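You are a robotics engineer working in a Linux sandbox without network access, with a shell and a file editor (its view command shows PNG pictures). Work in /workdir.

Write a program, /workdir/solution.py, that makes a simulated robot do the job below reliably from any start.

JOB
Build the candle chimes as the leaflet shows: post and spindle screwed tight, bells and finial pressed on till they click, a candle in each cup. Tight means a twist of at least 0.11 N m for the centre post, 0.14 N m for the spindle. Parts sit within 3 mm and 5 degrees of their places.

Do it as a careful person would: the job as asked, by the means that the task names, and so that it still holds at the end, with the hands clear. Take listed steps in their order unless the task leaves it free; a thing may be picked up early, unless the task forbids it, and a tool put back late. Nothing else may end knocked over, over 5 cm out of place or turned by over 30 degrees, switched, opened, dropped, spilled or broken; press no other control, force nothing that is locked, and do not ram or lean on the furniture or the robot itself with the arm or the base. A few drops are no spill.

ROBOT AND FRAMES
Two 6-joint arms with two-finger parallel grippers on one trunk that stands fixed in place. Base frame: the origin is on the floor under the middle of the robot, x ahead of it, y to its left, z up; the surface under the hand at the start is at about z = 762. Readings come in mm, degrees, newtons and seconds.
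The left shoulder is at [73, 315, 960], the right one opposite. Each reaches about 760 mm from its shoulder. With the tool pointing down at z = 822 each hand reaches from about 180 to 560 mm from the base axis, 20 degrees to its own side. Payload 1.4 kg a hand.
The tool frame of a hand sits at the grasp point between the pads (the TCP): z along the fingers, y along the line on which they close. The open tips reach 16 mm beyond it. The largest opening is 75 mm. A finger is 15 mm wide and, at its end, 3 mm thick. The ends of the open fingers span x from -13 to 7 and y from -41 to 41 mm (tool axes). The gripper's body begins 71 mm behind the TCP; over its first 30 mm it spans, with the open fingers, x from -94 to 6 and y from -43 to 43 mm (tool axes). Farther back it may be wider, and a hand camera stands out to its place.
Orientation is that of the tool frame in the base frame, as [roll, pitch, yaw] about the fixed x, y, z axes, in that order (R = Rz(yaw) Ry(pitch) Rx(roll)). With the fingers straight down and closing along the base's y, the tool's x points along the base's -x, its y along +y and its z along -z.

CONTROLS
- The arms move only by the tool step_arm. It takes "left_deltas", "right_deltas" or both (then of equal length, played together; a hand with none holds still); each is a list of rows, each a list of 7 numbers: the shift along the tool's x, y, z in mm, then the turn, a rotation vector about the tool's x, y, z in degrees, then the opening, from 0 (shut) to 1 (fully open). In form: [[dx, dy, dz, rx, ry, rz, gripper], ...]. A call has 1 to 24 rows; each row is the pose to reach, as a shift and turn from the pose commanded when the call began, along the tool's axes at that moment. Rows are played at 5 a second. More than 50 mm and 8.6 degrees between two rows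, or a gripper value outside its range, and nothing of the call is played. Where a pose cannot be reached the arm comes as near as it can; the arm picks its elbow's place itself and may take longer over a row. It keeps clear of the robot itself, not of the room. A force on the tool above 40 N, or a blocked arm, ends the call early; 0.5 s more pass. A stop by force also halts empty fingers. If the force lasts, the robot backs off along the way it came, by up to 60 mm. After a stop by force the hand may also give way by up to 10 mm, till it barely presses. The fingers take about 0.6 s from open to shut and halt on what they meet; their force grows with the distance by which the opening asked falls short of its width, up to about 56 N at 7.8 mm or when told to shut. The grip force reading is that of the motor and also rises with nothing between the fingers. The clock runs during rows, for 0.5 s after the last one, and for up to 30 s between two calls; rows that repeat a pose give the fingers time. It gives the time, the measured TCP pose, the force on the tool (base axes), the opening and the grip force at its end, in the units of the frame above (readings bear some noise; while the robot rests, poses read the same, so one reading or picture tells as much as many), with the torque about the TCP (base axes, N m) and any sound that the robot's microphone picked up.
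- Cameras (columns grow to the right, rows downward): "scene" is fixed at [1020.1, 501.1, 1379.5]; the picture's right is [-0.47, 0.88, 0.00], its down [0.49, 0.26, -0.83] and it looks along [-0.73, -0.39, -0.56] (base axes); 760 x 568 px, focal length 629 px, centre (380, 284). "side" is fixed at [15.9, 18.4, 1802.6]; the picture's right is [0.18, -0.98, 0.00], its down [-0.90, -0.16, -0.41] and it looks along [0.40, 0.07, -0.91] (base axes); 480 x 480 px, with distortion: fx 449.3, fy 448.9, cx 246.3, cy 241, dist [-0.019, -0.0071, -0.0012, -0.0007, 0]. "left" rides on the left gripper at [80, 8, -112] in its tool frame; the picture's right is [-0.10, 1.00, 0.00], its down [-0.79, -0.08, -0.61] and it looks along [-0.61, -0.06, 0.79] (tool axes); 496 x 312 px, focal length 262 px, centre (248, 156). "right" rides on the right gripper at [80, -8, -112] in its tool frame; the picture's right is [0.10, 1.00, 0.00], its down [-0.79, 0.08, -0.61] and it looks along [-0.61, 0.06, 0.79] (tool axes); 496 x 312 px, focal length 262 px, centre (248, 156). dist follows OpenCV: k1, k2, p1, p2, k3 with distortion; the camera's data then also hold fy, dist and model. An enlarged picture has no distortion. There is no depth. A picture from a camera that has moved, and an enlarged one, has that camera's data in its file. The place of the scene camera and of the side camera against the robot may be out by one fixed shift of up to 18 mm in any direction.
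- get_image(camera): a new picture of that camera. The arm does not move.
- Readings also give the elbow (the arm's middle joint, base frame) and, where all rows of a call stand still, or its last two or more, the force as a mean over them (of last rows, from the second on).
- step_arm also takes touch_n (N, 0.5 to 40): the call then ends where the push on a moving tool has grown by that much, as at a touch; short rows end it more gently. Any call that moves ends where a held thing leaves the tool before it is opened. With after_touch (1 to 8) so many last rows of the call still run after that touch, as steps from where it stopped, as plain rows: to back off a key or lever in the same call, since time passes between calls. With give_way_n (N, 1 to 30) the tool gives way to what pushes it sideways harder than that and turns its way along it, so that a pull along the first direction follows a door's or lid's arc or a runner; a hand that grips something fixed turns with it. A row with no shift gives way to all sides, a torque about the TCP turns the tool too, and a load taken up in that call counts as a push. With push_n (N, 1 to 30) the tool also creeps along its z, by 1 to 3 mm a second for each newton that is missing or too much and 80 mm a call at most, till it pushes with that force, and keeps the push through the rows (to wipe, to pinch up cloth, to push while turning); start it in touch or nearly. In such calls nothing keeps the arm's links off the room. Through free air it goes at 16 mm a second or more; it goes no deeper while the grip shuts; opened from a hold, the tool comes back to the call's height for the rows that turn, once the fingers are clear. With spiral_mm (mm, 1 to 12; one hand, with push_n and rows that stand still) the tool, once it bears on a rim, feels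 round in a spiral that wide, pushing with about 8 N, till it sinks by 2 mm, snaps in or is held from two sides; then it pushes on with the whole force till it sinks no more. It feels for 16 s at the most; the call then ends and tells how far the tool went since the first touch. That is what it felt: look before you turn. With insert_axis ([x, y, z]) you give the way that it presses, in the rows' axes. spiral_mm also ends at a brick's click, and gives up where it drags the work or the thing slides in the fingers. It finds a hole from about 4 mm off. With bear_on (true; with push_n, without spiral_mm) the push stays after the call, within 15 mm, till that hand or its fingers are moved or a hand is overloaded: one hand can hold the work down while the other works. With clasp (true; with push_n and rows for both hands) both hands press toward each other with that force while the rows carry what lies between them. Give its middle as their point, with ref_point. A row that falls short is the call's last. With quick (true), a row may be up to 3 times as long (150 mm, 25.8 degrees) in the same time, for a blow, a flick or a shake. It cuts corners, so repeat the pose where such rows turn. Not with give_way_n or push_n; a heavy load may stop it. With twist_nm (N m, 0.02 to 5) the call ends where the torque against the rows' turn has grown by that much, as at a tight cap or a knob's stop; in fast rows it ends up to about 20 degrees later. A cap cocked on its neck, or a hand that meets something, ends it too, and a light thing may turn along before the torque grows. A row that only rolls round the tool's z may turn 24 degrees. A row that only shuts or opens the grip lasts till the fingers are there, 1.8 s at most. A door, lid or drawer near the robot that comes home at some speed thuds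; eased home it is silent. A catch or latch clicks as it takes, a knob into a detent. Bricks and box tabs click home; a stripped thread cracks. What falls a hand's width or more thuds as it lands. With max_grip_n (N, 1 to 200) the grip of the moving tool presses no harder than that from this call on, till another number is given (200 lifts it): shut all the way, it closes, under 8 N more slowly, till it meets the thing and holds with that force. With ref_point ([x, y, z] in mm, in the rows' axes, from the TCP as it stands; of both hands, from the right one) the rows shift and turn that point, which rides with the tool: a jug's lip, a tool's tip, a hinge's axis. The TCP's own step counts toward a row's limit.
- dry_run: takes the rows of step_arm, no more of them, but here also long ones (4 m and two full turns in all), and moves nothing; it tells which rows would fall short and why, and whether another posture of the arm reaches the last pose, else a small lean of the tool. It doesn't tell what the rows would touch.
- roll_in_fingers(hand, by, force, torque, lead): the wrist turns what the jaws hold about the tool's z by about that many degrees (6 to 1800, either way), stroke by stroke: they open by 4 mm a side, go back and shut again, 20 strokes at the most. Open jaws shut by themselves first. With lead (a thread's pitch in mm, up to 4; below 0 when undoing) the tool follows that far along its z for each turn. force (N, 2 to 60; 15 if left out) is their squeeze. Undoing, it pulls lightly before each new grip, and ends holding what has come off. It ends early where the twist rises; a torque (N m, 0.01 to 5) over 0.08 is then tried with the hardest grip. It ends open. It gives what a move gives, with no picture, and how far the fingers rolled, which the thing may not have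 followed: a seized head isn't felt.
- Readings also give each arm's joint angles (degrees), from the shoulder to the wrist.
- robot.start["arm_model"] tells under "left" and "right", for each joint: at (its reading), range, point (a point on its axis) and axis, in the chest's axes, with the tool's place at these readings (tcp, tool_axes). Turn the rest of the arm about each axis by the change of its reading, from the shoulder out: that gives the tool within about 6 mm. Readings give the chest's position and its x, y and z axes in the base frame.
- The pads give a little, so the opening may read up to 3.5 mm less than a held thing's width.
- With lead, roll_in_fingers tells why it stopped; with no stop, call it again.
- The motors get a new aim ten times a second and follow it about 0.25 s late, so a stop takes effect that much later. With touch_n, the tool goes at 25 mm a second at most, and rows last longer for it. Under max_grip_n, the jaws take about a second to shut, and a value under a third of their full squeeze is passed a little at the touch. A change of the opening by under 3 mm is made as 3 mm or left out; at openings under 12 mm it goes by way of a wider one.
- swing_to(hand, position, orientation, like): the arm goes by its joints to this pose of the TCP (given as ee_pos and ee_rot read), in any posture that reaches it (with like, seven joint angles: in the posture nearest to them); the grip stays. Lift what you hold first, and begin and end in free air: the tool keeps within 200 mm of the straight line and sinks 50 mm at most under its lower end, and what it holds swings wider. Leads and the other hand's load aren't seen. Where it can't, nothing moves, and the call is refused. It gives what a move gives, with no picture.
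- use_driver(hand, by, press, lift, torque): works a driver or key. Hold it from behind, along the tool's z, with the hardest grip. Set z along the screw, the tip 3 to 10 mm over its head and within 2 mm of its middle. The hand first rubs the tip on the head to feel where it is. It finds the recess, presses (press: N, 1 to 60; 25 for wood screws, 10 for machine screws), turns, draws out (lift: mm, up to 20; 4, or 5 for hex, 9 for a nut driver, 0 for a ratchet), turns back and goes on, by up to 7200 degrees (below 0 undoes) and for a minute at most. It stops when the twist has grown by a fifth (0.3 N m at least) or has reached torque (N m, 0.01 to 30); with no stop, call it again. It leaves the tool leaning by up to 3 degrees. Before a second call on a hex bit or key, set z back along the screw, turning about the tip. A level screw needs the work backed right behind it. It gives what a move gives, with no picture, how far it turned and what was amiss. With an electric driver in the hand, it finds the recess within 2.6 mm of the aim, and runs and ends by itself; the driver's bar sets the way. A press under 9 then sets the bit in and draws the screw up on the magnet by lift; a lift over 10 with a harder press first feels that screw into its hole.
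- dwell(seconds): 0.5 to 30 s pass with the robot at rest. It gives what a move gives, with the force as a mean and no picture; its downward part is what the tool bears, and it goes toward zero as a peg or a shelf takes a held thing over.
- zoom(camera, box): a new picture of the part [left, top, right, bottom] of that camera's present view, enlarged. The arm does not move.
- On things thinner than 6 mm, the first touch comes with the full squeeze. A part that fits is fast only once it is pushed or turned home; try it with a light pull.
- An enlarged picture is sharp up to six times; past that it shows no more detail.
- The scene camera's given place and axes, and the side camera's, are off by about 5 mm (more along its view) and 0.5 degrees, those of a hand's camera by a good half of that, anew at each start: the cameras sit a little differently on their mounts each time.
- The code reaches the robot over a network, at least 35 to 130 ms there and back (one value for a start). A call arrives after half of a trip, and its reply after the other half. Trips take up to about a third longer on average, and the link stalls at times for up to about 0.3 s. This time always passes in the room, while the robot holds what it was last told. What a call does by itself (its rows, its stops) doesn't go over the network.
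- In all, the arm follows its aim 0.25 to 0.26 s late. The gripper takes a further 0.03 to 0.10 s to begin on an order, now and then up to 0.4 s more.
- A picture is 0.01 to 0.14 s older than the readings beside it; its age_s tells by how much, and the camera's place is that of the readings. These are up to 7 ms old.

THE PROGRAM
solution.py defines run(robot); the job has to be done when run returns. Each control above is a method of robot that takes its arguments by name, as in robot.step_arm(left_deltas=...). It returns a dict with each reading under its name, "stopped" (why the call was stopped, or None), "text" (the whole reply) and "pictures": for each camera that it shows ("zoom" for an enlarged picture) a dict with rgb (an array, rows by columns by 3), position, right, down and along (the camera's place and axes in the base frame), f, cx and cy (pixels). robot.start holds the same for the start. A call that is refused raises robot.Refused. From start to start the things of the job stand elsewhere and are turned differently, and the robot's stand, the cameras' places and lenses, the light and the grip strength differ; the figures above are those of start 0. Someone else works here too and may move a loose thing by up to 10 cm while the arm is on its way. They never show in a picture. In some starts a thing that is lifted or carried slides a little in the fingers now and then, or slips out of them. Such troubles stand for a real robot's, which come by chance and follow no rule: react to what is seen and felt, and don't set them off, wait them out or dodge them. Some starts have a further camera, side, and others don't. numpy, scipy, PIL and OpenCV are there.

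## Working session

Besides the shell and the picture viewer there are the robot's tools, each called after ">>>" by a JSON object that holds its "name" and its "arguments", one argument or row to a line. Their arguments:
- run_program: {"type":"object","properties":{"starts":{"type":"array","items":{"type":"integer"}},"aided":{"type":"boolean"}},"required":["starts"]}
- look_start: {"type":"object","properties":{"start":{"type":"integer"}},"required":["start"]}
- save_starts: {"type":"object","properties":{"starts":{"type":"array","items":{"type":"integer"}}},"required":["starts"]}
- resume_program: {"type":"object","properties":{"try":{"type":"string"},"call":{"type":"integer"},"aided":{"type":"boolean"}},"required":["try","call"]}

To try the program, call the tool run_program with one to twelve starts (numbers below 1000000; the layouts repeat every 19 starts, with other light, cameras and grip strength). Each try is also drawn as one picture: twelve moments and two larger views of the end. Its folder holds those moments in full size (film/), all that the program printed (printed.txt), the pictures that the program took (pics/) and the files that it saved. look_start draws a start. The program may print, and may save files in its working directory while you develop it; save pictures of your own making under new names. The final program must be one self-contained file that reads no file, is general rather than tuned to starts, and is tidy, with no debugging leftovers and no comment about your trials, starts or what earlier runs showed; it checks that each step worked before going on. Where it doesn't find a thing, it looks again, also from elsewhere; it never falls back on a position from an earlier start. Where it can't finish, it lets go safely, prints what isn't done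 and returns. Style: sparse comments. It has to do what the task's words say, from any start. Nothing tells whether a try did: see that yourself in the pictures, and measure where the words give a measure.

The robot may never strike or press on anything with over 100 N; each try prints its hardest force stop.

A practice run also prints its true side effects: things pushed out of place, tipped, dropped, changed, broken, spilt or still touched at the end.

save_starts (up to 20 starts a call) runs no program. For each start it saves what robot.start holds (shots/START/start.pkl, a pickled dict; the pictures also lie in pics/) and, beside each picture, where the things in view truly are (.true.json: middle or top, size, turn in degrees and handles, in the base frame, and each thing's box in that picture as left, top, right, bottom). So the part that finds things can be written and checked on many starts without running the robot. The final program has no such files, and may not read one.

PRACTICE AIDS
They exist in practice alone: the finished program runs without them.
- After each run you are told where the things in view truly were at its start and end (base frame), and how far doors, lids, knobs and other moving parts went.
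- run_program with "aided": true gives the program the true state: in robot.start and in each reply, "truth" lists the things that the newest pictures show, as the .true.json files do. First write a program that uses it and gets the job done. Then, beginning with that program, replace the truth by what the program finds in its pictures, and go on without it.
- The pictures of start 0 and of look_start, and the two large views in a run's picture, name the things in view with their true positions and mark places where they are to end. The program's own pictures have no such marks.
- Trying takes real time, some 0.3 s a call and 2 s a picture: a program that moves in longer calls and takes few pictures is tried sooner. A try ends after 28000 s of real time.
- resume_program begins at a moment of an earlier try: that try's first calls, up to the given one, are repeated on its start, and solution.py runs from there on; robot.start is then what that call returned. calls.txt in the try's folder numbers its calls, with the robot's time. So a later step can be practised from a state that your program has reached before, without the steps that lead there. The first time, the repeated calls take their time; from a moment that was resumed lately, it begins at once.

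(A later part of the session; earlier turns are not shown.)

```bash
cd /workdir && cat src/cell.py src/sight.py
```

```text
class Trouble(Exception):
    pass


class Slipped(Trouble):
    pass


class Cell:
    """The robot, what is believed about the table, and moving and looking among it."""

    def __init__(self, robot):
        self.robot, self.belief, self.shapes = robot, Belief(), make_shapes()
        self.random = np.random.default_rng(0)
        self.arms = [Arm(side, robot.start, self.belief) for side in ("left", "right")]
        self.cameras = {arm.name: arm.camera for arm in self.arms}
        self.frames = {}
        for name, picture in robot.start["pictures"].items():
            if name not in self.cameras:
                self.cameras[name] = self.belief.add(Node(picture_pose(picture), name=name), doubt(10, 0.6))
            self.frames[name] = View(picture, self.cameras[name])
        self.fixed = [name for name in self.cameras if name not in ("left", "right")]
        self.stand = Node(np.eye(4), None, Shape(20).box(*STAND, DARK, False)
                          .box((-40, -40, 858), (40, 40, 1500), DARK, False), "stand")
        self.things, self.sounds, self.floor = [], [], 0.0

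    def other(self, arm):
        return self.arms[1 - self.arms.index(arm)]

    def bodies(self):
        return self.things + [self.stand] + [body for arm in self.arms for body in arm.bodies()]

    def cloud(self, arm, without=(), alone=False):
        bodies = self.things + [self.stand] + ([] if alone else self.other(arm).bodies())
        return np.vstack([apply(b.world(), b.shape.cloud) for b in bodies if b is not arm.held and b not in without])

    def call(self, name, **arguments):
        try:
            reply = getattr(self.robot, name)(**{k: v for k, v in arguments.items() if v is not None})
        except self.robot.Refused as refusal:
            raise Trouble(f"{name} was refused: {refusal}")
        if "heard" in reply:
            self.sounds.append(str(reply["heard"]))
        if "left_ee_pos" in reply:
            for arm in self.arms:
                arm.read(reply)
        return reply

    def rows(self, arm, aims):
        here = inv(arm.linkage.forward(arm.aimed))
        steps = [here @ arm.linkage.forward(q) for q in aims]
        return [[*map(float, T[:3, 3]), *map(float, np.degrees(rotvec(T[:3, :3]))), arm.grip] for T in steps]

    def command(self, arm, aims, **options):
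        """Aim the motors at these joint angles, a row each. Gives why the arm stopped short, or None."""
        path = [arm.aimed]
        for q in aims:
            count = int(max(np.divide(gap(arm.linkage.forward(path[-1]), arm.linkage.forward(q)), (46, 8.2))) * 1.01) + 1
            path += list(np.linspace(path[-1], q, count + 1)[1:])
        path = path[1:]
        while path:
            rows = list(itertools.takewhile(lambda row: np.linalg.norm(row[3:6]) < 170, self.rows(arm, path[:24])))
            reply = self.call("step_arm", **{arm.name + "_deltas": rows}, **options)
            arm.aimed, path = path[len(rows) - 1], path[len(rows):]
            stop = reply["stopped"] or ("out of reach" if "out of reach" in reply["text"] else None)
            if stop:
                if "now the measured one" not in stop:
                    self.anchor(arm, reply)
                arm.aimed, arm.lead = arm.q, np.zeros(6)
            if arm.held and (abs(arm.opening - arm.held_at) > 2.5 or "left the tool" in (stop or "")):
                raise Slipped(f"the {arm.held.name} has slipped")
            if stop:
                return stop
        return None

    def anchor(self, arm, reply):
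        """Make the commanded pose the measured one."""
        position, orientation, like = ([float(v) for v in reply[arm.name + key]] for key in ("_ee_pos", "_ee_rot", "_joint angles"))
        with contextlib.suppress(Trouble):
            self.call("swing_to", hand=arm.name, position=position, orientation=orientation, like=like)

    def allowed(self, arm, q):
        """Whether the robot would take this posture, which it doesn't too near its own body."""
        if q is None:
            return False
        rows = self.rows(arm, np.linspace(arm.aimed, q, 7)[1:])
        short = re.search(r"fall short: ([^(]*)\(([^;]*)", self.call("dry_run", **{arm.name + "_deltas": rows})["text"])
        return not short or str(len(rows)) not in short.group(1) or "at its end" in short.group(2)

    def play(self, arm, path, rest=1, push=None, **options):
        """Go through these joint readings, aiming past them by what friction holds back and by a push (newtons, point)."""
        far = np.clip(np.abs(np.degrees(path[-1] - arm.q)) / 3, 0, 1)
        lead = (1 - far) * arm.lead + far * arm.FRICTION * np.sign(path[-1] - ([arm.q] + path)[-min(len(path), 5) - 1])
        old = arm.aimed - arm.q
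        leads = [lead + (push[0] * arm.bend(q, push[1]) if push else 0) for q in path]
        aims = [q + old + (leads[k] - old) * min(1, (k + 1) / min(len(path), 3)) for k, q in enumerate(path)]
        stop = self.command(arm, aims + aims[-1:] * rest, **options)
        if not stop and not push:
            arm.lead = np.clip((lead + arm.aimed - arm.q) / 2, -0.016, 0.016)
        return stop

    def straight(self, arm, A, B, step=30.0, turn=7.0, slack=0.0):
        """Joint readings along a straight line of the tool, or None if it leaves the arm's reach."""
        distance, angle = gap(A, B)
        count = int(max(distance / step, angle / turn)) + 1
        path = [arm.solve(blend(A, B, (k + 1) / count), slack) for k in range(count)]
        return None if any(q is None for q in path) else path

    def line(self, arm, T, step=30.0, turn=7.0, **options):
        path = self.straight(arm, arm.tool(), T, step, turn, slack=-4.0)
        if path is None:
            raise Trouble("out of reach")
        return self.play(arm, path, **options)

    def settle(self, arm, T, within=0.8, tries=4):
        for _ in range(tries):
            distance, angle = gap(arm.tool(), T)
            if distance < within and angle < 0.7 * within:
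                break
            if self.line(arm, T, step=8, touch_n=18 if distance > 6 else None):
                break

    def jaws(self, arm, width, rest=1, **options):
        arm.grip = float(np.clip(width / Arm.STROKE, 0, 1))
        self.command(arm, [arm.aimed] * rest, **options)

    def load(self, arm):
        if arm.held is None:
            return None
        low, high = arm.held.shape.corners.min(0), arm.held.shape.corners.max(0)
        return Shape(99).box(low, high, DARK, False), arm.held.T

    def between(self, arm, a, b, step):
        """Readings from a to b, so close that no part of the hand goes much farther than step between them."""
        distance = np.abs(b - a) @ [420, 420, 380, 240, 170, 110]
        count = int(0.75 * distance / step) + 1
        return [a + (b - a) * (k + 1) / count for k in range(count)]

    def route(self, arm, goal, margin, shaft=0):
        """Corners of a way in joint space that keeps the margin, or what its ends and a shaft over each allow of it."""
        cloud, load, start = self.cloud(arm), self.load(arm), arm.q

        def room(q):
            return arm.clearance(q, arm.opening, cloud, load, self.floor)

        trees = [[(start, None)], [(goal, None)]]
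        for tree in trees:
            for _ in range(shaft // 15):
                q = arm.solve(shifted(arm.tool(tree[-1][0]), UP * 15), 2)
                if q is None or room(q) < 5:
                    break
                tree.append((q, tree[-1]))
        ends = [(arm.tool(q), room(q)) for tree in trees for q, _ in tree]

        def free(q):
            T = arm.tool(q)
            return room(q) >= min(margin, *(left - 1.5 + 0.12 * max(0.0, sum(gap(T, end)) - 15) for end, left in ends))

        def clear(a, b):
            path = self.between(arm, a, b, 14)
            return all(free(path[k]) for k in self.random.permutation(len(path)))

        if clear(start, goal):
            return [start, goal]
        spread = np.radians([18, 18, 22, 30, 12, 25])
        for attempt in range(700):
            grown, far = trees[attempt % 2], trees[1 - attempt % 2]
            seed = grown[self.random.integers(len(grown))][0]
            if attempt < 12 or self.random.random() < 0.3:
                q = arm.solve(shifted(arm.tool(seed), self.random.normal([-10, 0, 55], [25, 25, 30])), 4)
            else:
                q = seed + (far[0][0] - seed) * self.random.random() * 0.6 + self.random.normal(0, spread) * self.random.random()
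            if q is None or arm.linkage.slack(q) < 4 or not free(q):
                continue
            near = min(grown, key=lambda n: np.abs(n[0] - q).sum())
            if not clear(near[0], q):
                continue
            grown.append((q, near))
            for link in sorted(far, key=lambda n: np.abs(n[0] - q).sum())[:2]:
                if clear(q, link[0]):
                    corners = (ancestors(grown[-1])[::-1] + ancestors(link))[::1 if grown is trees[0] else -1]
                    k = 0
                    while k < len(corners) - 2:
                        if clear(corners[k], corners[k + 2]):
                            del corners[k + 1]
                        else:
                            k += 1
                    return corners
        return None

    def travel(self, arm, T, margin=24.0):
        goal = arm.solve(T, -4)
        if goal is None:
            raise Trouble("out of reach")
        corners = self.route(arm, goal, margin) or self.route(arm, goal, margin, 120) or self.route(arm, goal, margin / 2, 120)
        if corners is None:
            raise Trouble("no free way")
        path = []
        for a, b in zip(corners[:-1], corners[1:]):
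            fine = self.between(arm, a, b, 3)
            poses, last = [arm.linkage.forward(q) for q in fine], arm.linkage.forward(a)
            for k, q in enumerate(fine):
                ease = min(1.0, 0.45 + min(k, len(fine) - k) / 35)
                if k == len(fine) - 1 or max(np.divide(gap(last, poses[k + 1]), (42, 7.8))) > ease:
                    path.append(q)
                    last = poses[k]
        if self.play(arm, path):
            raise Trouble("the arm was stopped on its way")

    def rise(self, arm, height):
        """Go straight up by this much, or as far of it as the arm reaches."""
        for part in (1, 0.75, 0.5, 0.25):
            path = self.straight(arm, arm.tool(), shifted(arm.tool(), UP * height * part), 10, slack=-4.0)
            if path:
                return self.play(arm, path)
        return "out of reach"

    def over(self, arm, T, height):
        """The pose raised by this height, and leaning away from the shoulder if the arm needs that to reach it."""
        above = shifted(T, UP * height)
        axis = unit(np.cross(T[:3, 3] - arm.mount[:3, 3], UP))
        leaning = [turned_about(above, above[:3, 3], axis * np.radians(lean)) for lean in range(0, 30, 4)]
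        return next((P for P in leaning if arm.solve(P, 3) is not None), above)

    def back_off(self, arm):
        """Go up till the hand is clear of everything."""
        for _ in range(4):
            if arm.clearance(arm.q, arm.opening, self.cloud(arm), self.load(arm)) > 28:
                break
            self.line(arm, self.over(arm, arm.tool(), 28), step=10)

    def park(self, arm):
        T = pose([250, 470 * arm.sign, 985], tool_rot(40 * arm.sign, 10))
        if gap(arm.tool(), T)[0] > 60:
            self.travel(arm, T)

    def shoot(self, camera, bodies=None, margin=8.0):
        """A picture, enlarged to these bodies with a margin in mm; None if they are out of view."""
        frame = self.frames[camera]
        if bodies is None:
            return View(self.call("get_image", camera=camera)["pictures"][camera], frame.camera)
        uv, depth = frame.pixels(np.vstack([apply(b.world(), b.shape.corners) for b in bodies]))
        if depth.min() < 20 or frame.inside(uv).mean() < 0.2:
            return None
        M = pixel_rates(self.belief, frame, bodies[0], bodies[0].shape.corners.mean(0))
        pad = margin * frame.f / depth.mean() + 2.5 * np.sqrt(np.diag(M @ self.belief.P @ M.T))
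        low, high = np.maximum(uv.min(0) - pad, 0), np.minimum(uv.max(0) + pad, frame.size)
        half = frame.size * np.clip(((high - low) / frame.size).max(), 1 / 6, 1) / 2
        middle = np.clip((low + high) / 2, half, frame.size - half)
        box = [*map(float, middle - half), *map(float, middle + half)]
        return View(self.call("zoom", camera=camera, box=box)["pictures"]["zoom"], frame.camera)

    def seen_share(self, camera, body):
        """The share of the body's surface that nothing else hides from the camera."""
        frame = self.frames[camera]
        points = apply(body.world(), body.shape.cloud[::len(body.shape.cloud) // 60 + 1])
        uv, depth = frame.pixels(points)
        back = (frame.eye() - points) / np.linalg.norm(frame.eye() - points, axis=1)[:, None]
        hidden = blocked([b for b in self.bodies() if b is not body], points + back, frame.eye() - back * 24)
        return float(np.mean(frame.inside(uv, 4) & (depth > 30) & (hidden == 0)))

    def match(self, view, body, least=0.45):
        """Fit a body to a picture, and keep the result only if the picture bears it out. Gives its support."""
        saved = self.belief.save()
        trace = register(self.belief, view, body, self.bodies())
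        if trace is None or trace.support() < least or trace.surprise > 6.5:
            self.belief.restore(saved)
            return None if trace is None else 0.0
        return trace.support()

    def follow(self, view, body):
        """Match a body, allowing that it may have slid in the fingers or on the table."""
        before, hand = self.belief.save(), next((arm for arm in self.arms if arm.held is body), None)
        firm = self.match(view, body, 0.33 if hand else 0.45)
        if firm is None or firm > 0.72:
            return firm
        after = self.belief.save()
        self.belief.restore(before)
        if hand:
            self.belief.loosen(body, doubt([4, 0.2, 4], [1, 8, 2]), hand.tool() @ pose(PAD))
        else:
            root = body.chain()[-1]
            centred = np.hypot(*(body.middle() - root.middle())[:2]) < 10
            self.belief.loosen(root, doubt([7, 7, 0], 0))
            self.belief.loosen(body if centred else root, doubt(0, [0, 0, 6]), pose(root.middle()))
        slid = self.match(view, body, max(0.5, firm + 0.1))
        if not slid:
            self.belief.restore(after)
        return slid or firm

    def look(self, camera, bodies, also=()):
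        """Measure the bodies, and others that happen to be in the picture. Gives the support of each."""
        view = self.shoot(camera, bodies)
        if view is None:
            return [None] * len(bodies)
        for arm in self.arms:
            if arm.name == camera:
                for finger in arm.fingers:
                    self.match(view, finger, 0.6)
        others = [body for body in also if body not in bodies and body.name not in ("leaflet", "rack")]
        asked, others = (sorted(group, key=lambda body: -len(body.shape.cloud)) for group in (bodies, others))
        before, fits = self.belief.save(), []
        # What is fitted first may settle on a wrong edge and so spoil the rest.
        for order in (asked + others, others + asked):
            self.belief.restore(before)
            support = {body: self.follow(view, body) if body in asked else self.match(view, body, 0.55) for body in order}
            fits.append((sum(filter(None, support.values())), support, self.belief.save()))
            if not others or 0.0 not in support.values():
                break
        _, support, state = max(fits, key=lambda fit: fit[0])
        self.belief.restore(state)
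        return [support[body] for body in bodies]

    def second_look(self, bodies):
        """Measure the bodies with the fixed camera that sees them best."""
        shares = {camera: min(self.seen_share(camera, body) for body in bodies) for camera in self.fixed}
        camera = max(shares, key=shares.get)
        return self.look(camera, bodies) if shares[camera] > 0.2 else [None] * len(bodies)

    def watch(self, arm, bodies, also=()):
        """The better support of each body from two cameras; None for one that neither has in view."""
        pairs = zip(self.look(arm.name, bodies, also), self.second_look(bodies))
        return [max((s for s in pair if s is not None), default=None) for pair in pairs]


def ancestors(node):
    return [node[0]] + (ancestors(node[1]) if node[1] else [])
def tints(rgb):
    """How much each pixel looks like brass, like wax, and dark."""
    r, g, b = np.moveaxis(rgb.astype(np.float32), -1, 0)
    top = np.maximum(np.maximum(r, g), b)
    return np.stack([(np.minimum(r, g) - b) / (top + 25), (r - 1.25 * g + 0.25 * b) / (top + 25) * 0.6,
                     -np.log(top + 20) * 0.35], -1)


class View:
    """A picture, tied to the node of its camera (axes: right, down, along)."""

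    def __init__(self, picture, camera):
        self.camera, self.rgb = camera, np.asarray(picture["rgb"])
        self.f, self.centre = float(picture["f"]), np.array([picture["cx"], picture["cy"]]) - 0.5
        self.size = np.array(self.rgb.shape[1::-1])
        soft = cv2.GaussianBlur(self.rgb.astype(np.float32), (0, 0), 0.7)
        self.colour = np.sqrt(soft + 8) * 8
        self.tint = tints(soft)

    def pixels(self, points):
        p = apply(inv(self.camera.world()), points)
        return p[..., :2] / np.maximum(p[..., 2:], 1.0) * self.f + self.centre, p[..., 2]

    def ray(self, uv):
        d = (np.asarray(uv, float) - self.centre) / self.f
        return np.concatenate([d, np.ones_like(d[..., :1])], -1) @ self.camera.world()[:3, :3].T

    def eye(self):
        return self.camera.world()[:3, 3]

    def at_height(self, uv, z):
        d = self.ray(uv)
        return self.eye() + d * (z - self.eye()[2]) / np.minimum(d[..., 2:], -1e-6)

    def inside(self, uv, margin=0):
        return np.all((uv >= margin) & (uv <= self.size - 1 - margin), axis=-1)


def blocked(bodies, a, b, shrink=0.15):
    bits = np.zeros(len(a), int)
    for body in bodies:
        T = inv(body.world())
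        bits |= body.shape.hits(apply(T, a), apply(T, b), shrink)
    return bits


class Trace:
    """The visible edge points of one body in one view, and the picture's edges across them."""

    def __init__(self, view, body, bodies, spacing=5.0, most=420):
        self.view, self.body = view, body
        T, eye = body.world(), view.eye()
        self.scale = view.f / max(np.linalg.norm(apply(T, body.shape.corners.mean(0)) - eye), 40.0)
        rows = body.shape.edges(apply(inv(T), eye), max(spacing / self.scale, 0.8))
        uv, depth = view.pixels(apply(T, rows[:, :3]))
        rows = rows[view.inside(uv, 3) & (depth > 30)]
        rows = rows[np.linspace(0, len(rows) - 1, min(len(rows), 3 * most)).astype(int)]
        p = apply(T, rows[:, :3])
        back = (eye - p) / np.linalg.norm(eye - p, axis=1)[:, None]
        across = np.cross(back, rows[:, 3:6] @ T[:3, :3].T)
        steep = np.linalg.norm(across, axis=1)
        across /= np.maximum(steep, 1e-9)[:, None]
        outward = ((rows[:, 6:9] @ T[:3, :3].T) * across).sum(1)
        across *= np.where(outward < 0, -1, 1)[:, None]
        keep = steep > 0.15 * np.linalg.norm(rows[:, 3:6], axis=1)
        keep &= blocked(bodies, p + back * (0.8 + rows[:, 9:10]), eye - back * 24) == 0
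        keep = np.flatnonzero(keep)
        keep = keep[np.linspace(0, len(keep) - 1, min(len(keep), most)).astype(int)]
        rows, p, back, across = rows[keep], p[keep], back[keep], across[keep]
        self.local, self.stuff = rows[:, :3], rows[:, 10].astype(int)
        beside = p + across * max(0.7, 3.0 / self.scale)
        behind = blocked(bodies, beside - back * 400, beside + back * 25)
        self.outer = np.any(rows[:, 6:9] != 0, axis=1) & ((behind >> self.stuff) & 1 == 0)
        self.uv = view.pixels(p)[0]
        along = view.pixels(p + np.cross(across, back) * 0.2)[0] - self.uv
        normal = along[:, ::-1] * [1, -1] / np.maximum(np.linalg.norm(along, axis=1), 1e-9)[:, None]
        flip = (normal * (view.pixels(p + across * 0.2)[0] - self.uv)).sum(1) < 0
        self.normal = np.where(flip[:, None], -normal, normal)

    def scan(self, reach):
        """The strength of an edge of the expected kind at each offset along each normal."""
        steps = np.arange(-reach - 5, reach + 6, dtype=np.float32)
        side = self.normal[:, ::-1] * [1, -1]
        colour = tint = 0
        for s in (-1.3, 0.0, 1.3):
            at = ((self.uv + s * side)[:, None] + steps[None, :, None] * self.normal[:, None]).astype(np.float32)
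            colour = colour + cv2.remap(self.view.colour, at, None, cv2.INTER_LINEAR, None, cv2.BORDER_REPLICATE) / 3
            tint = tint + cv2.remap(self.view.tint, at, None, cv2.INTER_LINEAR, None, cv2.BORDER_REPLICATE) / 3
        jump = np.linalg.norm(colour[:, 6:-4] - colour[:, 4:-6], axis=2)
        channel = np.select([self.stuff == WAX, self.stuff == DARK], [1, 2], 0)
        tint = np.take_along_axis(tint, channel[:, None, None], 2)[..., 0]
        drop = (tint[:, 1:-9] + tint[:, 3:-7] - tint[:, 7:-3] - tint[:, 9:-1]) / 2
        tinted = self.outer & (self.stuff != STEEL) & (self.stuff != PAPER)
        kind = np.where(tinted[:, None], 0.15 + 0.85 * np.clip(drop / 0.13, -0.15, 1), 0.6)
        return jump, kind * jump / (jump + 7.0)

    def match(self, reach, count=4):
        jump, strength = self.scan(reach)
        left, mid, right = jump[:, :-2], jump[:, 1:-1], jump[:, 2:]
        peak = np.where((mid >= left) & (mid > right) & (mid > 2.2), strength[:, 1:-1], 0)
        steps = np.arange(1 - reach, reach)
        order = np.argsort(-peak * (1 - 0.5 * np.abs(steps) / reach), axis=1)[:, :count]
        fine = 0.5 * (left - right) / np.minimum(left - 2 * mid + right, -1e-6)
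        self.found = steps[order] + np.take_along_axis(fine, order, 1).clip(-0.5, 0.5)
        self.strength = np.take_along_axis(peak, order, 1)

    def offsets(self):
        uv = self.view.pixels(apply(self.body.world(), self.local))[0]
        return self.found - ((uv - self.uv) * self.normal).sum(1)[:, None]

    def pull(self, sigma):
        gap = self.offsets()
        w = self.strength * np.exp(-0.5 * (gap / sigma) ** 2)
        sharp = w * self.strength
        return (sharp * gap).sum(1) / (sharp.sum(1) + 1e-9), w.sum(1) / (w.sum(1) + 0.12) * self.strength.max(1)

    def rates(self):
        """How the offsets change with a twist of the body."""
        p = apply(self.body.world(), self.local)
        C = self.view.camera.world()
        c = apply(inv(C), p)
        g = np.c_[self.normal, -(self.normal * c[:, :2]).sum(1) / c[:, 2]] * (self.view.f / c[:, 2:])
        rate = g @ C[:3, :3].T
        return np.c_[rate, np.cross(p, rate)]

    def agreement(self):
        """For each point, how well the picture bears it out (0 to 1)."""
        tolerance = max(1.1, 0.35 * self.scale)
        best = np.where(self.outer & (self.stuff != STEEL) & (self.stuff != PAPER), 0.55, 0.25)
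        return (np.exp(-0.5 * (self.offsets() / tolerance) ** 2) * np.minimum(self.strength / best[:, None], 1)).max(1)

    def support(self):
        w = np.where(self.outer, 1.0, 0.35)
        return float(self.agreement() @ w / w.sum())

    def evidence(self, sigma_mm):
        """Normal equations for the body's twist, allowing for blurred edges and a model that is slightly off."""
        sigma = max(1.0, sigma_mm * self.scale)
        offset, w = self.pull(sigma)
        w = w * min(1.0, 60 / len(w)) / (0.5 * sigma + 0.4) ** 2
        J = np.c_[self.rates(), self.outer]
        H, g = J.T @ (J * w[:, None]), J.T @ (w * offset)
        size = np.ptp(self.local, axis=0).max() + 5
        A = np.linalg.inv(at_frame(pose(apply(self.body.world(), self.local.mean(0)))))
        slack = np.zeros((7, 7))
        slack[:6, :6], slack[6, 6] = A @ doubt(0.15, 18 / size) @ A.T, 0.3 + (0.15 * self.scale) ** 2
        K = np.linalg.inv(np.eye(7) + H @ slack)
        return (K @ H)[:6, :6], (K @ g)[:6]


def slide(belief, trace, cov):
    """Search for the shift in the picture that lays the edges best, and take it as a rough measurement."""
    view, body = trace.view, trace.body
    reach = int(np.clip(3.2 * np.sqrt(np.linalg.eigvalsh(cov)[1]), 6, 150))
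    stride = max(1, reach // 24)
    grid = np.arange(-(reach // stride), reach // stride + 1) * stride
    shifts = np.stack(np.meshgrid(grid, grid), -1).reshape(-1, 2)
    span = int(reach * 1.42) + 1
    strength = maximum_filter1d(trace.scan(span)[1], 2 * max(stride, int(0.5 * trace.scale)) + 1, axis=1)
    w = np.where(trace.outer, 1.0, 0.35)
    score = strength[np.arange(len(w))[None], np.round(shifts @ trace.normal.T).astype(int) + span] @ w / w.sum()
    score -= 0.008 * ((shifts @ np.linalg.inv(cov + np.eye(2) * 4)) * shifts).sum(1)
    belief.measure(pixel_rates(belief, view, body, trace.local.mean(0)), shifts[score.argmax()],
                   np.full(2, stride + 0.8 * trace.scale))


def pixel_rates(belief, view, body, local):
    p, C = apply(body.world(), local), view.camera.world()
    x, y, z = apply(inv(C), p)
    rate = np.array([[1, 0, -x / z], [0, 1, -y / z]]) * view.f / z @ C[:3, :3].T
    return np.c_[rate, np.cross(p, rate)] @ belief.relative(body, view.camera)


def register(belief, view, body, bodies):
    """Fit a body to a picture and update the belief. Gives the last trace, or None if too little is in view."""
    trace = Trace(view, body, bodies, most=220)
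    if len(trace.uv) < 14:
        return None
    M = pixel_rates(belief, view, body, trace.local.mean(0))
    cov = M @ belief.P @ M.T
    if np.trace(cov) > (1.2 * trace.scale) ** 2:
        slide(belief, trace, cov)
    J = trace.rates() @ belief.relative(body, view.camera)
    reach = np.sqrt(np.percentile(((J @ belief.P) * J).sum(1), 90)) / trace.scale
    x = np.zeros(len(belief.P))
    for sigma in [s for s in (6.0, 3.5, 2.0, 1.2) if s < 1.5 * reach] + [0.7, 0.4, 0.25]:
        trace = Trace(view, body, bodies)
        if len(trace.uv) < 10:
            return None
        trace.match(int(np.clip(2.8 * sigma * trace.scale, 5, 70)))
        M = belief.relative(body, view.camera)
        PM = belief.P @ M.T
        for _ in range(3):
            H, g = trace.evidence(sigma)
            gain = PM @ np.linalg.inv(np.eye(6) + H @ M @ PM)
            step = gain @ (g + H @ M @ x) - x
            belief.shift(step)
            x += step
    belief.P = belief.P - gain @ H @ PM.T
    belief.P = (belief.P + belief.P.T) / 2
    trace.surprise = float(np.sqrt(max(0.0, M @ x @ np.linalg.solve(M @ PM + np.eye(6) * 1e-12, M @ x))))
    return trace
```

```bash
cd /workdir && cat src/arm.py src/shape.py; cat tools/ck.py; cat /tmp/t2.py
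```

```text
class Linkage:
    """Six joints: a yaw, three parallel pitches, and a wrist yaw whose axis meets that of the roll."""

    def __init__(self, model):
        real = [0, 1, 3, 4, 5, 6]
        self.at, self.limits = np.radians(np.array(model["at"])[real]), np.radians(np.array(model["range"])[real])
        self.origin = np.array(model["point"][0], float)
        self.points = np.array(model["point"])[real] - self.origin
        self.axes = np.array([unit(a) for a in np.array(model["axis"])[real]])
        self.home = pose(np.array(model["tcp"]) - self.origin,
                         Rotation.from_matrix(np.array(model["tool_axes"]).T).as_matrix())
        self.wrist = self.points[5] + self.axes[5] * ((self.points[4] - self.points[5]) @ self.axes[5])

    def frames(self, q):
        """How each link has moved from its place in the model."""
        T, out = np.eye(4), []
        for point, axis, turn in zip(self.points, self.axes, q - self.at):
            R = rot(axis * turn)
            T = T @ pose(point - R @ point, R)
            out.append(T)
        return out

    def hinges(self, frames):
        return (np.array([F[:3, :3] @ a for F, a in zip(frames, self.axes)]),
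                np.array([apply(F, p) for F, p in zip(frames, self.points)]))

    def forward(self, q):
        return self.frames(q)[-1] @ self.home

    def inverse(self, T):
        q = self.closed_form(T)
        return None if q is None else self.closed_form(shifted(T, T[:3, 3] - self.forward(q)[:3, 3]))

    def closed_form(self, T):
        p, a = self.points, self.axes
        D = T @ inv(self.home)
        yaw = angle_about(a[0], p[1], apply(D, self.wrist))
        D = pose(R=rot(-a[0] * yaw)) @ D
        roll_axis = D[:3, :3] @ a[5]
        wrist_axis = unit(np.cross(a[1], roll_axis)) * np.sign(np.cross(a[1], a[5]) @ a[4])
        pitch = angle_about(a[1], a[4], wrist_axis)
        aim = apply(D, self.wrist) + rot(a[1] * pitch) @ (p[3] - self.wrist) - p[1]
        upper, fore = p[2] - p[1], p[3] - p[2]
        cos = (aim @ aim - upper @ upper - fore @ fore) / (2 * np.linalg.norm(upper) * np.linalg.norm(fore))
        if abs(cos) > 1:
            return None
        bent = angle_about(a[1], upper, fore)
        elbow = np.sign(bent) * np.arccos(cos) - bent
        shoulder = angle_about(a[1], upper + rot(a[1] * elbow) @ fore, aim)
        swing = angle_about(wrist_axis, rot(a[1] * pitch) @ a[5], roll_axis)
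        rest = (rot(a[1] * pitch) @ rot(a[4] * swing)).T @ D[:3, :3]
        turns = np.array([yaw, shoulder, elbow, pitch - shoulder - elbow, swing, angle_about(a[5], a[4], rest @ a[4])])
        return wrap(self.at + turns, 2 * np.pi)

    def slack(self, q):
        """Degrees left to the nearest joint limit, or to a stretched elbow or wrist."""
        limits = np.degrees(self.limits)
        low = np.maximum(limits[:, 0], [-150, -80, 14, -90, 22, -120])
        high = np.minimum(limits[:, 1], [150, 120, 168, 90, 158, 120])
        return float(np.minimum(np.degrees(q) - low, high - np.degrees(q)).min())


class Joints(Node):
    """The tool's pose by the joint readings; its six errors are those of the joints."""

    def __init__(self, linkage, parent):
        super().__init__(np.eye(4), parent)
        self.linkage, self.offsets, self.q = linkage, np.zeros(6), linkage.at
        self.nudge(np.zeros(6))

    def nudge(self, x):
        self.offsets = self.offsets + x
        self.links = self.linkage.frames(self.q + self.offsets)
        self.T = self.links[-1] @ self.linkage.home

    def twists(self):
        axes, points = self.linkage.hinges([self.parent.world() @ F for F in self.links])
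        return np.vstack([np.cross(points, axes).T, axes.T])


def picture_pose(picture):
    axes = np.c_[picture["right"], picture["down"], picture["along"]]
    return pose(picture["position"], Rotation.from_matrix(axes).as_matrix())


class Arm:
    STROKE = 75.0
    PLAY = doubt(1.3, 0.45)
    STIFFNESS = np.array([80, 80, 80, 10, 10, 10]) * 1000.0
    MOST_LAG = np.radians(9.5)
    FRICTION = np.radians([0.1, 0.3, 0.35, 0.45, 0.2, 0.15])

    def __init__(self, side, start, belief):
        self.name, self.belief, self.grip = side, belief, 1.0
        self.held, self.held_at, self.refused = None, None, []
        self.sign = 1 if side == "left" else -1
        self.linkage = Linkage(start["arm_model"][side])
        self.mount = pose(self.linkage.origin + start["chest position"])
        self.shoulder = belief.add(Node(self.mount), doubt(2.5, 0.7))
        self.joints = belief.add(Joints(self.linkage, self.shoulder), np.diag(np.radians([2, 2, 2.5, 3, 3, 3]) ** 2))
        self.hand = belief.add(Node(np.eye(4), self.joints, make_palm(8 * self.sign), side + " hand"), self.PLAY)
        self.fingers = [Node(np.eye(4), self.hand, make_finger(s), "finger") for s in (1, -1)]
        self.jaw_points = np.vstack([f.shape.cloud + [0, s * self.STROKE / 2, 0] for f, s in zip(self.fingers, (1, -1))])
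        p, a = self.linkage.points, self.linkage.axes
        motor = p[4] + unit(p[4] - self.linkage.wrist) * 25
        self.links = {k: Node(np.eye(4), self.shoulder, make_link(start, end, a[1], width), "link")
                      for k, start, end, width in ((1, p[1], p[2], 42), (2, p[2], p[3], 46), (3, self.linkage.wrist, motor, 38))}
        self.read(start)
        self.aimed, self.lead = self.q, np.zeros(6)
        belief.fade(self.hand, 0.0, self.PLAY)
        self.camera = belief.add(Node(inv(self.reading) @ picture_pose(start["pictures"][side]), self.hand, name=side),
                                 doubt(2.7, 0.35))

    def read(self, reply):
        name = self.name
        self.reading = pose(reply[name + "_ee_pos"], Rotation.from_euler("xyz", reply[name + "_ee_rot"], degrees=True).as_matrix())
        self.opening, self.force = reply[name + "_opening"], np.array(reply[name + "_contact_force"], float)
        self.torque, self.squeeze = np.array(reply[name + "_wrist_torque"], float), reply[name + "_gripper_force"]
        q = self.linkage.inverse(inv(self.mount) @ self.reading)
        if q is None:
            q = np.radians(np.delete(reply[name + "_joint angles"], 2))
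        travel = np.degrees(np.abs(q - self.joints.q))
        self.joints.q = q
        self.joints.nudge(np.zeros(6))
        if travel.max() > 0.15:
            keep = float(np.exp(-0.02 - travel.sum() / 150))
            self.hand.T = blend(np.eye(4), self.hand.T, keep)
            self.belief.fade(self.hand, keep, self.PLAY)
            self.belief.P[self.joints.slot, self.joints.slot] += np.diag(np.radians(0.25) ** 2 * travel / 60)
        for finger, s in zip(self.fingers, (1, -1)):
            finger.T = pose([0, s * self.opening / 2, 0])
        for k, link in self.links.items():
            link.T = self.joints.links[k]

    @property
    def q(self):
        return self.joints.q

    def bodies(self):
        return [self.hand, *self.fingers, *self.links.values()]

    def tool(self, q=None):
        """Where the tool truly is, or would be at the readings q."""
        if q is None:
            return self.hand.world()
        return self.shoulder.T @ self.linkage.forward(q + self.joints.offsets) @ self.hand.T

    def solve(self, T, slack=0.0):
        q = self.linkage.inverse(inv(self.shoulder.T) @ T @ inv(self.hand.T))
        if q is None or self.linkage.slack(q - self.joints.offsets) < slack:
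            return None
        return q - self.joints.offsets

    def frames(self, q):
        return [self.shoulder.T @ F for F in self.linkage.frames(q + self.joints.offsets)]

    def bend(self, q, point):
        """How far the soft joints must be aimed past q for each newton that they push straight down at this point."""
        axes, points = self.linkage.hinges(self.frames(q))
        return np.cross(axes, points - point)[:, 2] / self.STIFFNESS

    def most_push(self, q, point):
        return float(self.MOST_LAG / np.abs(self.bend(q, point)).max())

    def own_room(self, q):
        """The robot keeps its hand, counted as wide open, a good way off its stand and its upper arm."""
        frames = [self.mount @ F for F in self.linkage.frames(q)]
        T = frames[-1] @ self.linkage.home
        jaws, (shoulder, elbow) = apply(T, self.jaw_points), apply(frames[1], self.linkage.points[1:3])
        hand = apply(T, [(88, 8 * self.sign, -123), (-45, 0, -80), (-45, 0, -170), (0, 0, -10)])
        along = np.clip((hand - shoulder) @ (elbow - shoulder) / np.sum((elbow - shoulder) ** 2), 0, 1)
        rooms = np.linalg.norm(hand - shoulder - np.outer(along, elbow - shoulder), axis=1) - [62, 115, 120, 78]
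        core = STAND - [(0, 0, 18), (17, 0, 0)]
        return min(*rooms, np.linalg.norm(jaws - np.clip(jaws, *core), axis=1).min() - 10,
                   np.linalg.norm(hand[0] - np.clip(hand[0], *core)) - 32)

    def clearance(self, q, opening, cloud, load=None, floor=0.0):
        """The least distance from the arm, and from a load (a shape and its pose in the hand), to the cloud or table."""
        frames = self.frames(q)
        T = frames[-1] @ self.linkage.home @ self.hand.T
        solids = [(finger.shape, T @ pose([0, s * opening / 2, 0])) for finger, s in zip(self.fingers, (1, -1))]
        solids += [(self.hand.shape, T), (self.links[3].shape, frames[3]), (self.links[2].shape, frames[2])]
        if load:
            solids.append((load[0], T @ load[1]))
        rooms = [min(shape.distance(apply(inv(F), cloud)), apply(F, shape.corners)[:, 2].min() - TABLE - floor)
                 for shape, F in solids]
        return min(self.own_room(q), *rooms)
BRASS, WAX, STEEL, DARK, WOOD, PAPER = range(6)


class Shape:
    """A rigid union of turned and flat-sided solids, with the edges that they show."""

    def __init__(self, grain=5.0):
        self.grain = grain
        self.cloud = np.zeros((0, 3))
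        self.cones = np.zeros((0, 7))
        self.rings = np.zeros((0, 11))
        self.lines = np.zeros((0, 14))
        self.hulls = []
        self.corners = np.zeros((0, 3))

    def turned(self, profile, stuff, at=(0.0, 0.0), drawn=True):
        """The profile (r, z) runs from the bottom outward and up; where it runs down it is a bore."""
        p = np.array(profile, float)
        d = np.diff(p, axis=0)
        normal = np.c_[d[:, 1], -d[:, 0]] / np.linalg.norm(d, axis=1)[:, None]
        for a, b in zip(p[:-1], p[1:]):
            if b[1] > a[1]:
                self.cones = np.vstack([self.cones, [*at, a[1], b[1], a[0], b[0], stuff + (0 if drawn else 0.25)]])
        for i in range(1, len(p) - 1 if drawn else 0):
            sharp = normal[i - 1] @ normal[i] < 0.86
            sunk = 7.0 if d[i - 1, 1] < 0 else 0.0
            self.rings = np.vstack([self.rings, [*at, p[i, 1], p[i, 0], *normal[i - 1], *normal[i], sharp, sunk, stuff]])
        for a, b in zip(p[:-1], p[1:]):
            for r, z in np.linspace(a, b, int(np.linalg.norm(b - a) / self.grain) + 2):
                around = np.linspace(0, 360, int(2 * np.pi * r / self.grain) + 3, endpoint=False)
                self.scatter([level(t) * r + [*at, z] for t in around])
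        ring = np.array([level(a) for a in range(0, 360, 30)])
        self.corners = np.vstack([self.corners] + [ring * r + [*at, z] for r, z in p])
        return self

    def convex(self, points, stuff, drawn=True):
        hull = ConvexHull(points)
        eq, pts = hull.equations, hull.points
        bounds = np.vstack([np.c_[np.eye(3), -pts.max(0)], np.c_[-np.eye(3), pts.min(0)]])
        self.hulls.append((np.unique(np.round(np.vstack([eq, bounds]), 4), axis=0), stuff))
        self.corners = np.vstack([self.corners, pts[hull.vertices]])
        for triangle in pts[hull.simplices]:
            n = int(np.ptp(triangle, axis=0).max() / self.grain * 1.3) + 1
            self.scatter(np.array([(i, j, n - i - j) for i in range(n + 1) for j in range(n + 1 - i)]) @ triangle / n)
        for i, others in enumerate(hull.neighbors if drawn else []):
            for j in others:
                bend = eq[i, :3] @ eq[j, :3]
                if j > i and bend < 0.9995:
                    a, b = np.intersect1d(hull.simplices[i], hull.simplices[j])
                    self.lines = np.vstack([self.lines, [*pts[a], *pts[b], *eq[i, :3], *eq[j, :3], bend < 0.6, stuff]])
        return self

    def scatter(self, points):
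        cloud = np.vstack([self.cloud, points])
        self.cloud = cloud[np.unique(np.round(cloud / self.grain * 1.2), axis=0, return_index=True)[1]]

    def distance(self, points):
        """A lower bound of the distance from the flat-sided solids to the nearest point."""
        low, high = self.corners.min(0), self.corners.max(0)
        points = points[np.all((points > low - 45) & (points < high + 45), axis=1)]
        if not len(points):
            return 45.0
        return min(45.0, *((points @ planes[:, :3].T + planes[:, 3]).max(1).min() for planes, _ in self.hulls))

    def box(self, low, high, stuff, drawn=True):
        return self.convex(list(itertools.product(*zip(low, high))), stuff, drawn)

    def edges(self, eye, step):
        """Rows of point, direction, outward normal (zero on a crease), depth to skip and stuff."""
        out = [np.zeros((0, 11))]
        if len(self.rings):
            count = np.clip(np.round(self.rings[:, 3] * 2 * np.pi / step), 6, 240).astype(int)
            g, t = spread(self.rings, count)
            radial = np.c_[np.cos(2 * np.pi * t), np.sin(2 * np.pi * t), 0 * t]
            p = g[:, :3] + radial * g[:, 3:4]
            n1, n2 = (radial * g[:, k:k + 1] + UP * g[:, k + 1:k + 2] for k in (4, 6))
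            out.append(seen_edges(eye, p, np.cross(UP, radial), n1, n2, g[:, 8], g[:, 9], g[:, 10]))
        if len(self.lines):
            length = np.linalg.norm(self.lines[:, 3:6] - self.lines[:, :3], axis=1)
            g, t = spread(self.lines, np.clip(np.round(length / step), 0, 60).astype(int))
            d = g[:, 3:6] - g[:, :3]
            out.append(seen_edges(eye, g[:, :3] + d * t[:, None], d, g[:, 6:9], g[:, 9:12], g[:, 12], 0 * t, g[:, 13]))
        c = self.cones[self.cones[:, 6] % 1 == 0]
        if len(c):
            slope = (c[:, 5] - c[:, 4]) / (c[:, 3] - c[:, 2])
            away = eye[:2] - c[:, :2]
            cos = (c[:, 4] + slope * (eye[2] - c[:, 2])) / np.maximum(np.hypot(*away.T), 1e-6)
            count = np.round(np.hypot(c[:, 3] - c[:, 2], c[:, 5] - c[:, 4]) / step).clip(1, 60).astype(int)
            for side in (1, -1):
                angle = np.arctan2(away[:, 1], away[:, 0]) + side * np.arccos(cos.clip(-1, 1))
                g, t = spread(np.c_[c, slope, angle], count * (np.abs(cos) < 1))
                radial = np.c_[np.cos(g[:, 8]), np.sin(g[:, 8]), 0 * t]
                d = radial * (g[:, 5:6] - g[:, 4:5]) + UP * (g[:, 3:4] - g[:, 2:3])
                p = g[:, :3] + radial * g[:, 4:5] + d * t[:, None]
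                out.append(np.c_[p, d, radial - UP * g[:, 7:8], 0 * t, g[:, 6]])
        return np.vstack(out)

    def hits(self, a, b, shrink=0.15):
        """Which kinds of stuff (as bits) each segment from a to b passes through."""
        bits = np.zeros(len(a), int)
        d = b - a
        middle = (self.corners.min(0) + self.corners.max(0)) / 2
        reach = np.linalg.norm(self.corners - middle, axis=1).max() + abs(shrink)
        t = (((middle - a) * d).sum(1) / (d * d).sum(1)).clip(0, 1)
        near = np.flatnonzero(np.linalg.norm(a + d * t[:, None] - middle, axis=1) < reach)
        if not len(near):
            return bits
        a, d = a[near], d[near]
        if len(self.cones):
            c = self.cones.T[:, None, :]
            x, y, z, dx, dy = a[:, :1] - c[0], a[:, 1:2] - c[1], a[:, 2:], d[:, :1], d[:, 1:2]
            dz = np.where(np.abs(d[:, 2:]) < 1e-6, 1e-6, d[:, 2:])
            t0, t1 = (c[2] + 0.02 - z) / dz, (c[3] - 0.02 - z) / dz
            t0, t1 = np.maximum(np.minimum(t0, t1), 0), np.minimum(np.maximum(t0, t1), 1)
            slope = (c[5] - c[4]) / (c[3] - c[2])
            r, dr = c[4] - shrink + slope * (z - c[2]), slope * dz
            qa, qb, qc = dx * dx + dy * dy - dr * dr, x * dx + y * dy - r * dr, x * x + y * y - r * r
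            inside = np.zeros(t0.shape, bool)
            for t in (t0, t1, np.clip(-qb / np.where(np.abs(qa) < 1e-9, 1e-9, qa), t0, t1)):
                inside |= (qa * t + 2 * qb) * t + qc < 0
            bits[near] |= np.bitwise_or.reduce((inside & (t1 > t0)) << c[6].astype(int), axis=1)
        for planes, stuff in self.hulls:
            gap, rate = a @ planes[:, :3].T + planes[:, 3] + shrink, d @ planes[:, :3].T
            t = -gap / np.where(np.abs(rate) < 1e-9, 1e-9, rate)
            enter = np.where(rate <= -1e-9, t, 0).max(1).clip(0, None)
            leave = np.where(rate > -1e-9, t, 1).min(1).clip(None, 1)
            bits[near] |= (leave > enter) << stuff
        return bits


def spread(rows, count):
    index = np.repeat(np.arange(len(rows)), count)
    return rows[index], (np.arange(len(index)) - (np.cumsum(count) - count)[index] + 0.5) / count[index]


def seen_edges(eye, p, d, n1, n2, sharp, sunk, stuff):
    f1, f2 = ((n * (eye - p)).sum(1) > 0 for n in (n1, n2))
    rim = f1 != f2
    return np.c_[p, d, (n1 + n2) * rim[:, None], sunk, stuff][rim | (f1 & f2 & (sharp > 0))]
exec(open('/workdir/tools/L.py').read())
import types
_mod=types.ModuleType('devmod'); sys.modules['devmod']=_mod
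for k,v in list(globals().items()):
    if isinstance(v,type): setattr(_mod,k,v)
def ck(path):
    n,s,extra=pickle.load(open(path,'rb')); s.shapes=make_shapes()
    for b in s.parts: b.shape=s.shapes[b.name]
    return s,extra
exec(open('/workdir/tools/ck.py').read())
import time
np.set_printoptions(suppress=True,linewidth=200,precision=1)
s,_=ck('/workdir/runs/039_start115/ck_6.pkl')
s.stand.shape=Shape(20).box(*STAND, DARK, False).box((-40, -40, 858), (40, 40, 1500), DARK, False)
L,R=s.arms
for a in s.arms:
    a.joints.q=a.solve(pose([250, 470 * a.sign, 985], tool_rot(40 * a.sign, 10))); a.joints.nudge(np.zeros(6))
    for k, link in a.links.items(): link.T = a.joints.links[k]
p=s.named('spindle')[0]; post=s.named('post')[0]
opts=best_first(s.grip_options(p,spun(post.world()@pose([0,0,133]),range(0,360,20)),20))
for o in opts[:8]: print('%.0f'%o.score,o.arm.name,180-tilt(o.stops[0][0]),o.stops[0][0][:3,3])
o=opts[0]; arm=o.arm; arm.opening=45
T=s.over(arm,p.world()@o.grip,45); cloud=s.cloud(arm)
for h in range(0,260,20):
    q=arm.solve(shifted(T,UP*h),-4)
    print(h, None if q is None else ('%.1f own %.1f slack %.1f'%(arm.clearance(q,45,cloud),arm.own_room(q),arm.linkage.slack(q)),np.degrees(q)))
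print(np.degrees(arm.q))
goal=arm.solve(T,-4)
for m,sh in((24,120),(12,120)):
  for k in range(5):
    t=time.time(); c=s.route(arm,goal,m,sh)
    if c is None: print(m,sh,None,'%.1f'%(time.time()-t)); continue
    path=[q for a,b in zip(c[:-1],c[1:]) for q in s.between(arm,a,b,14)]
    print(m,sh,len(c),'%.1f'%(time.time()-t),np.array([arm.clearance(q,45,cloud) for q in path[-24:]]).round(0))
```

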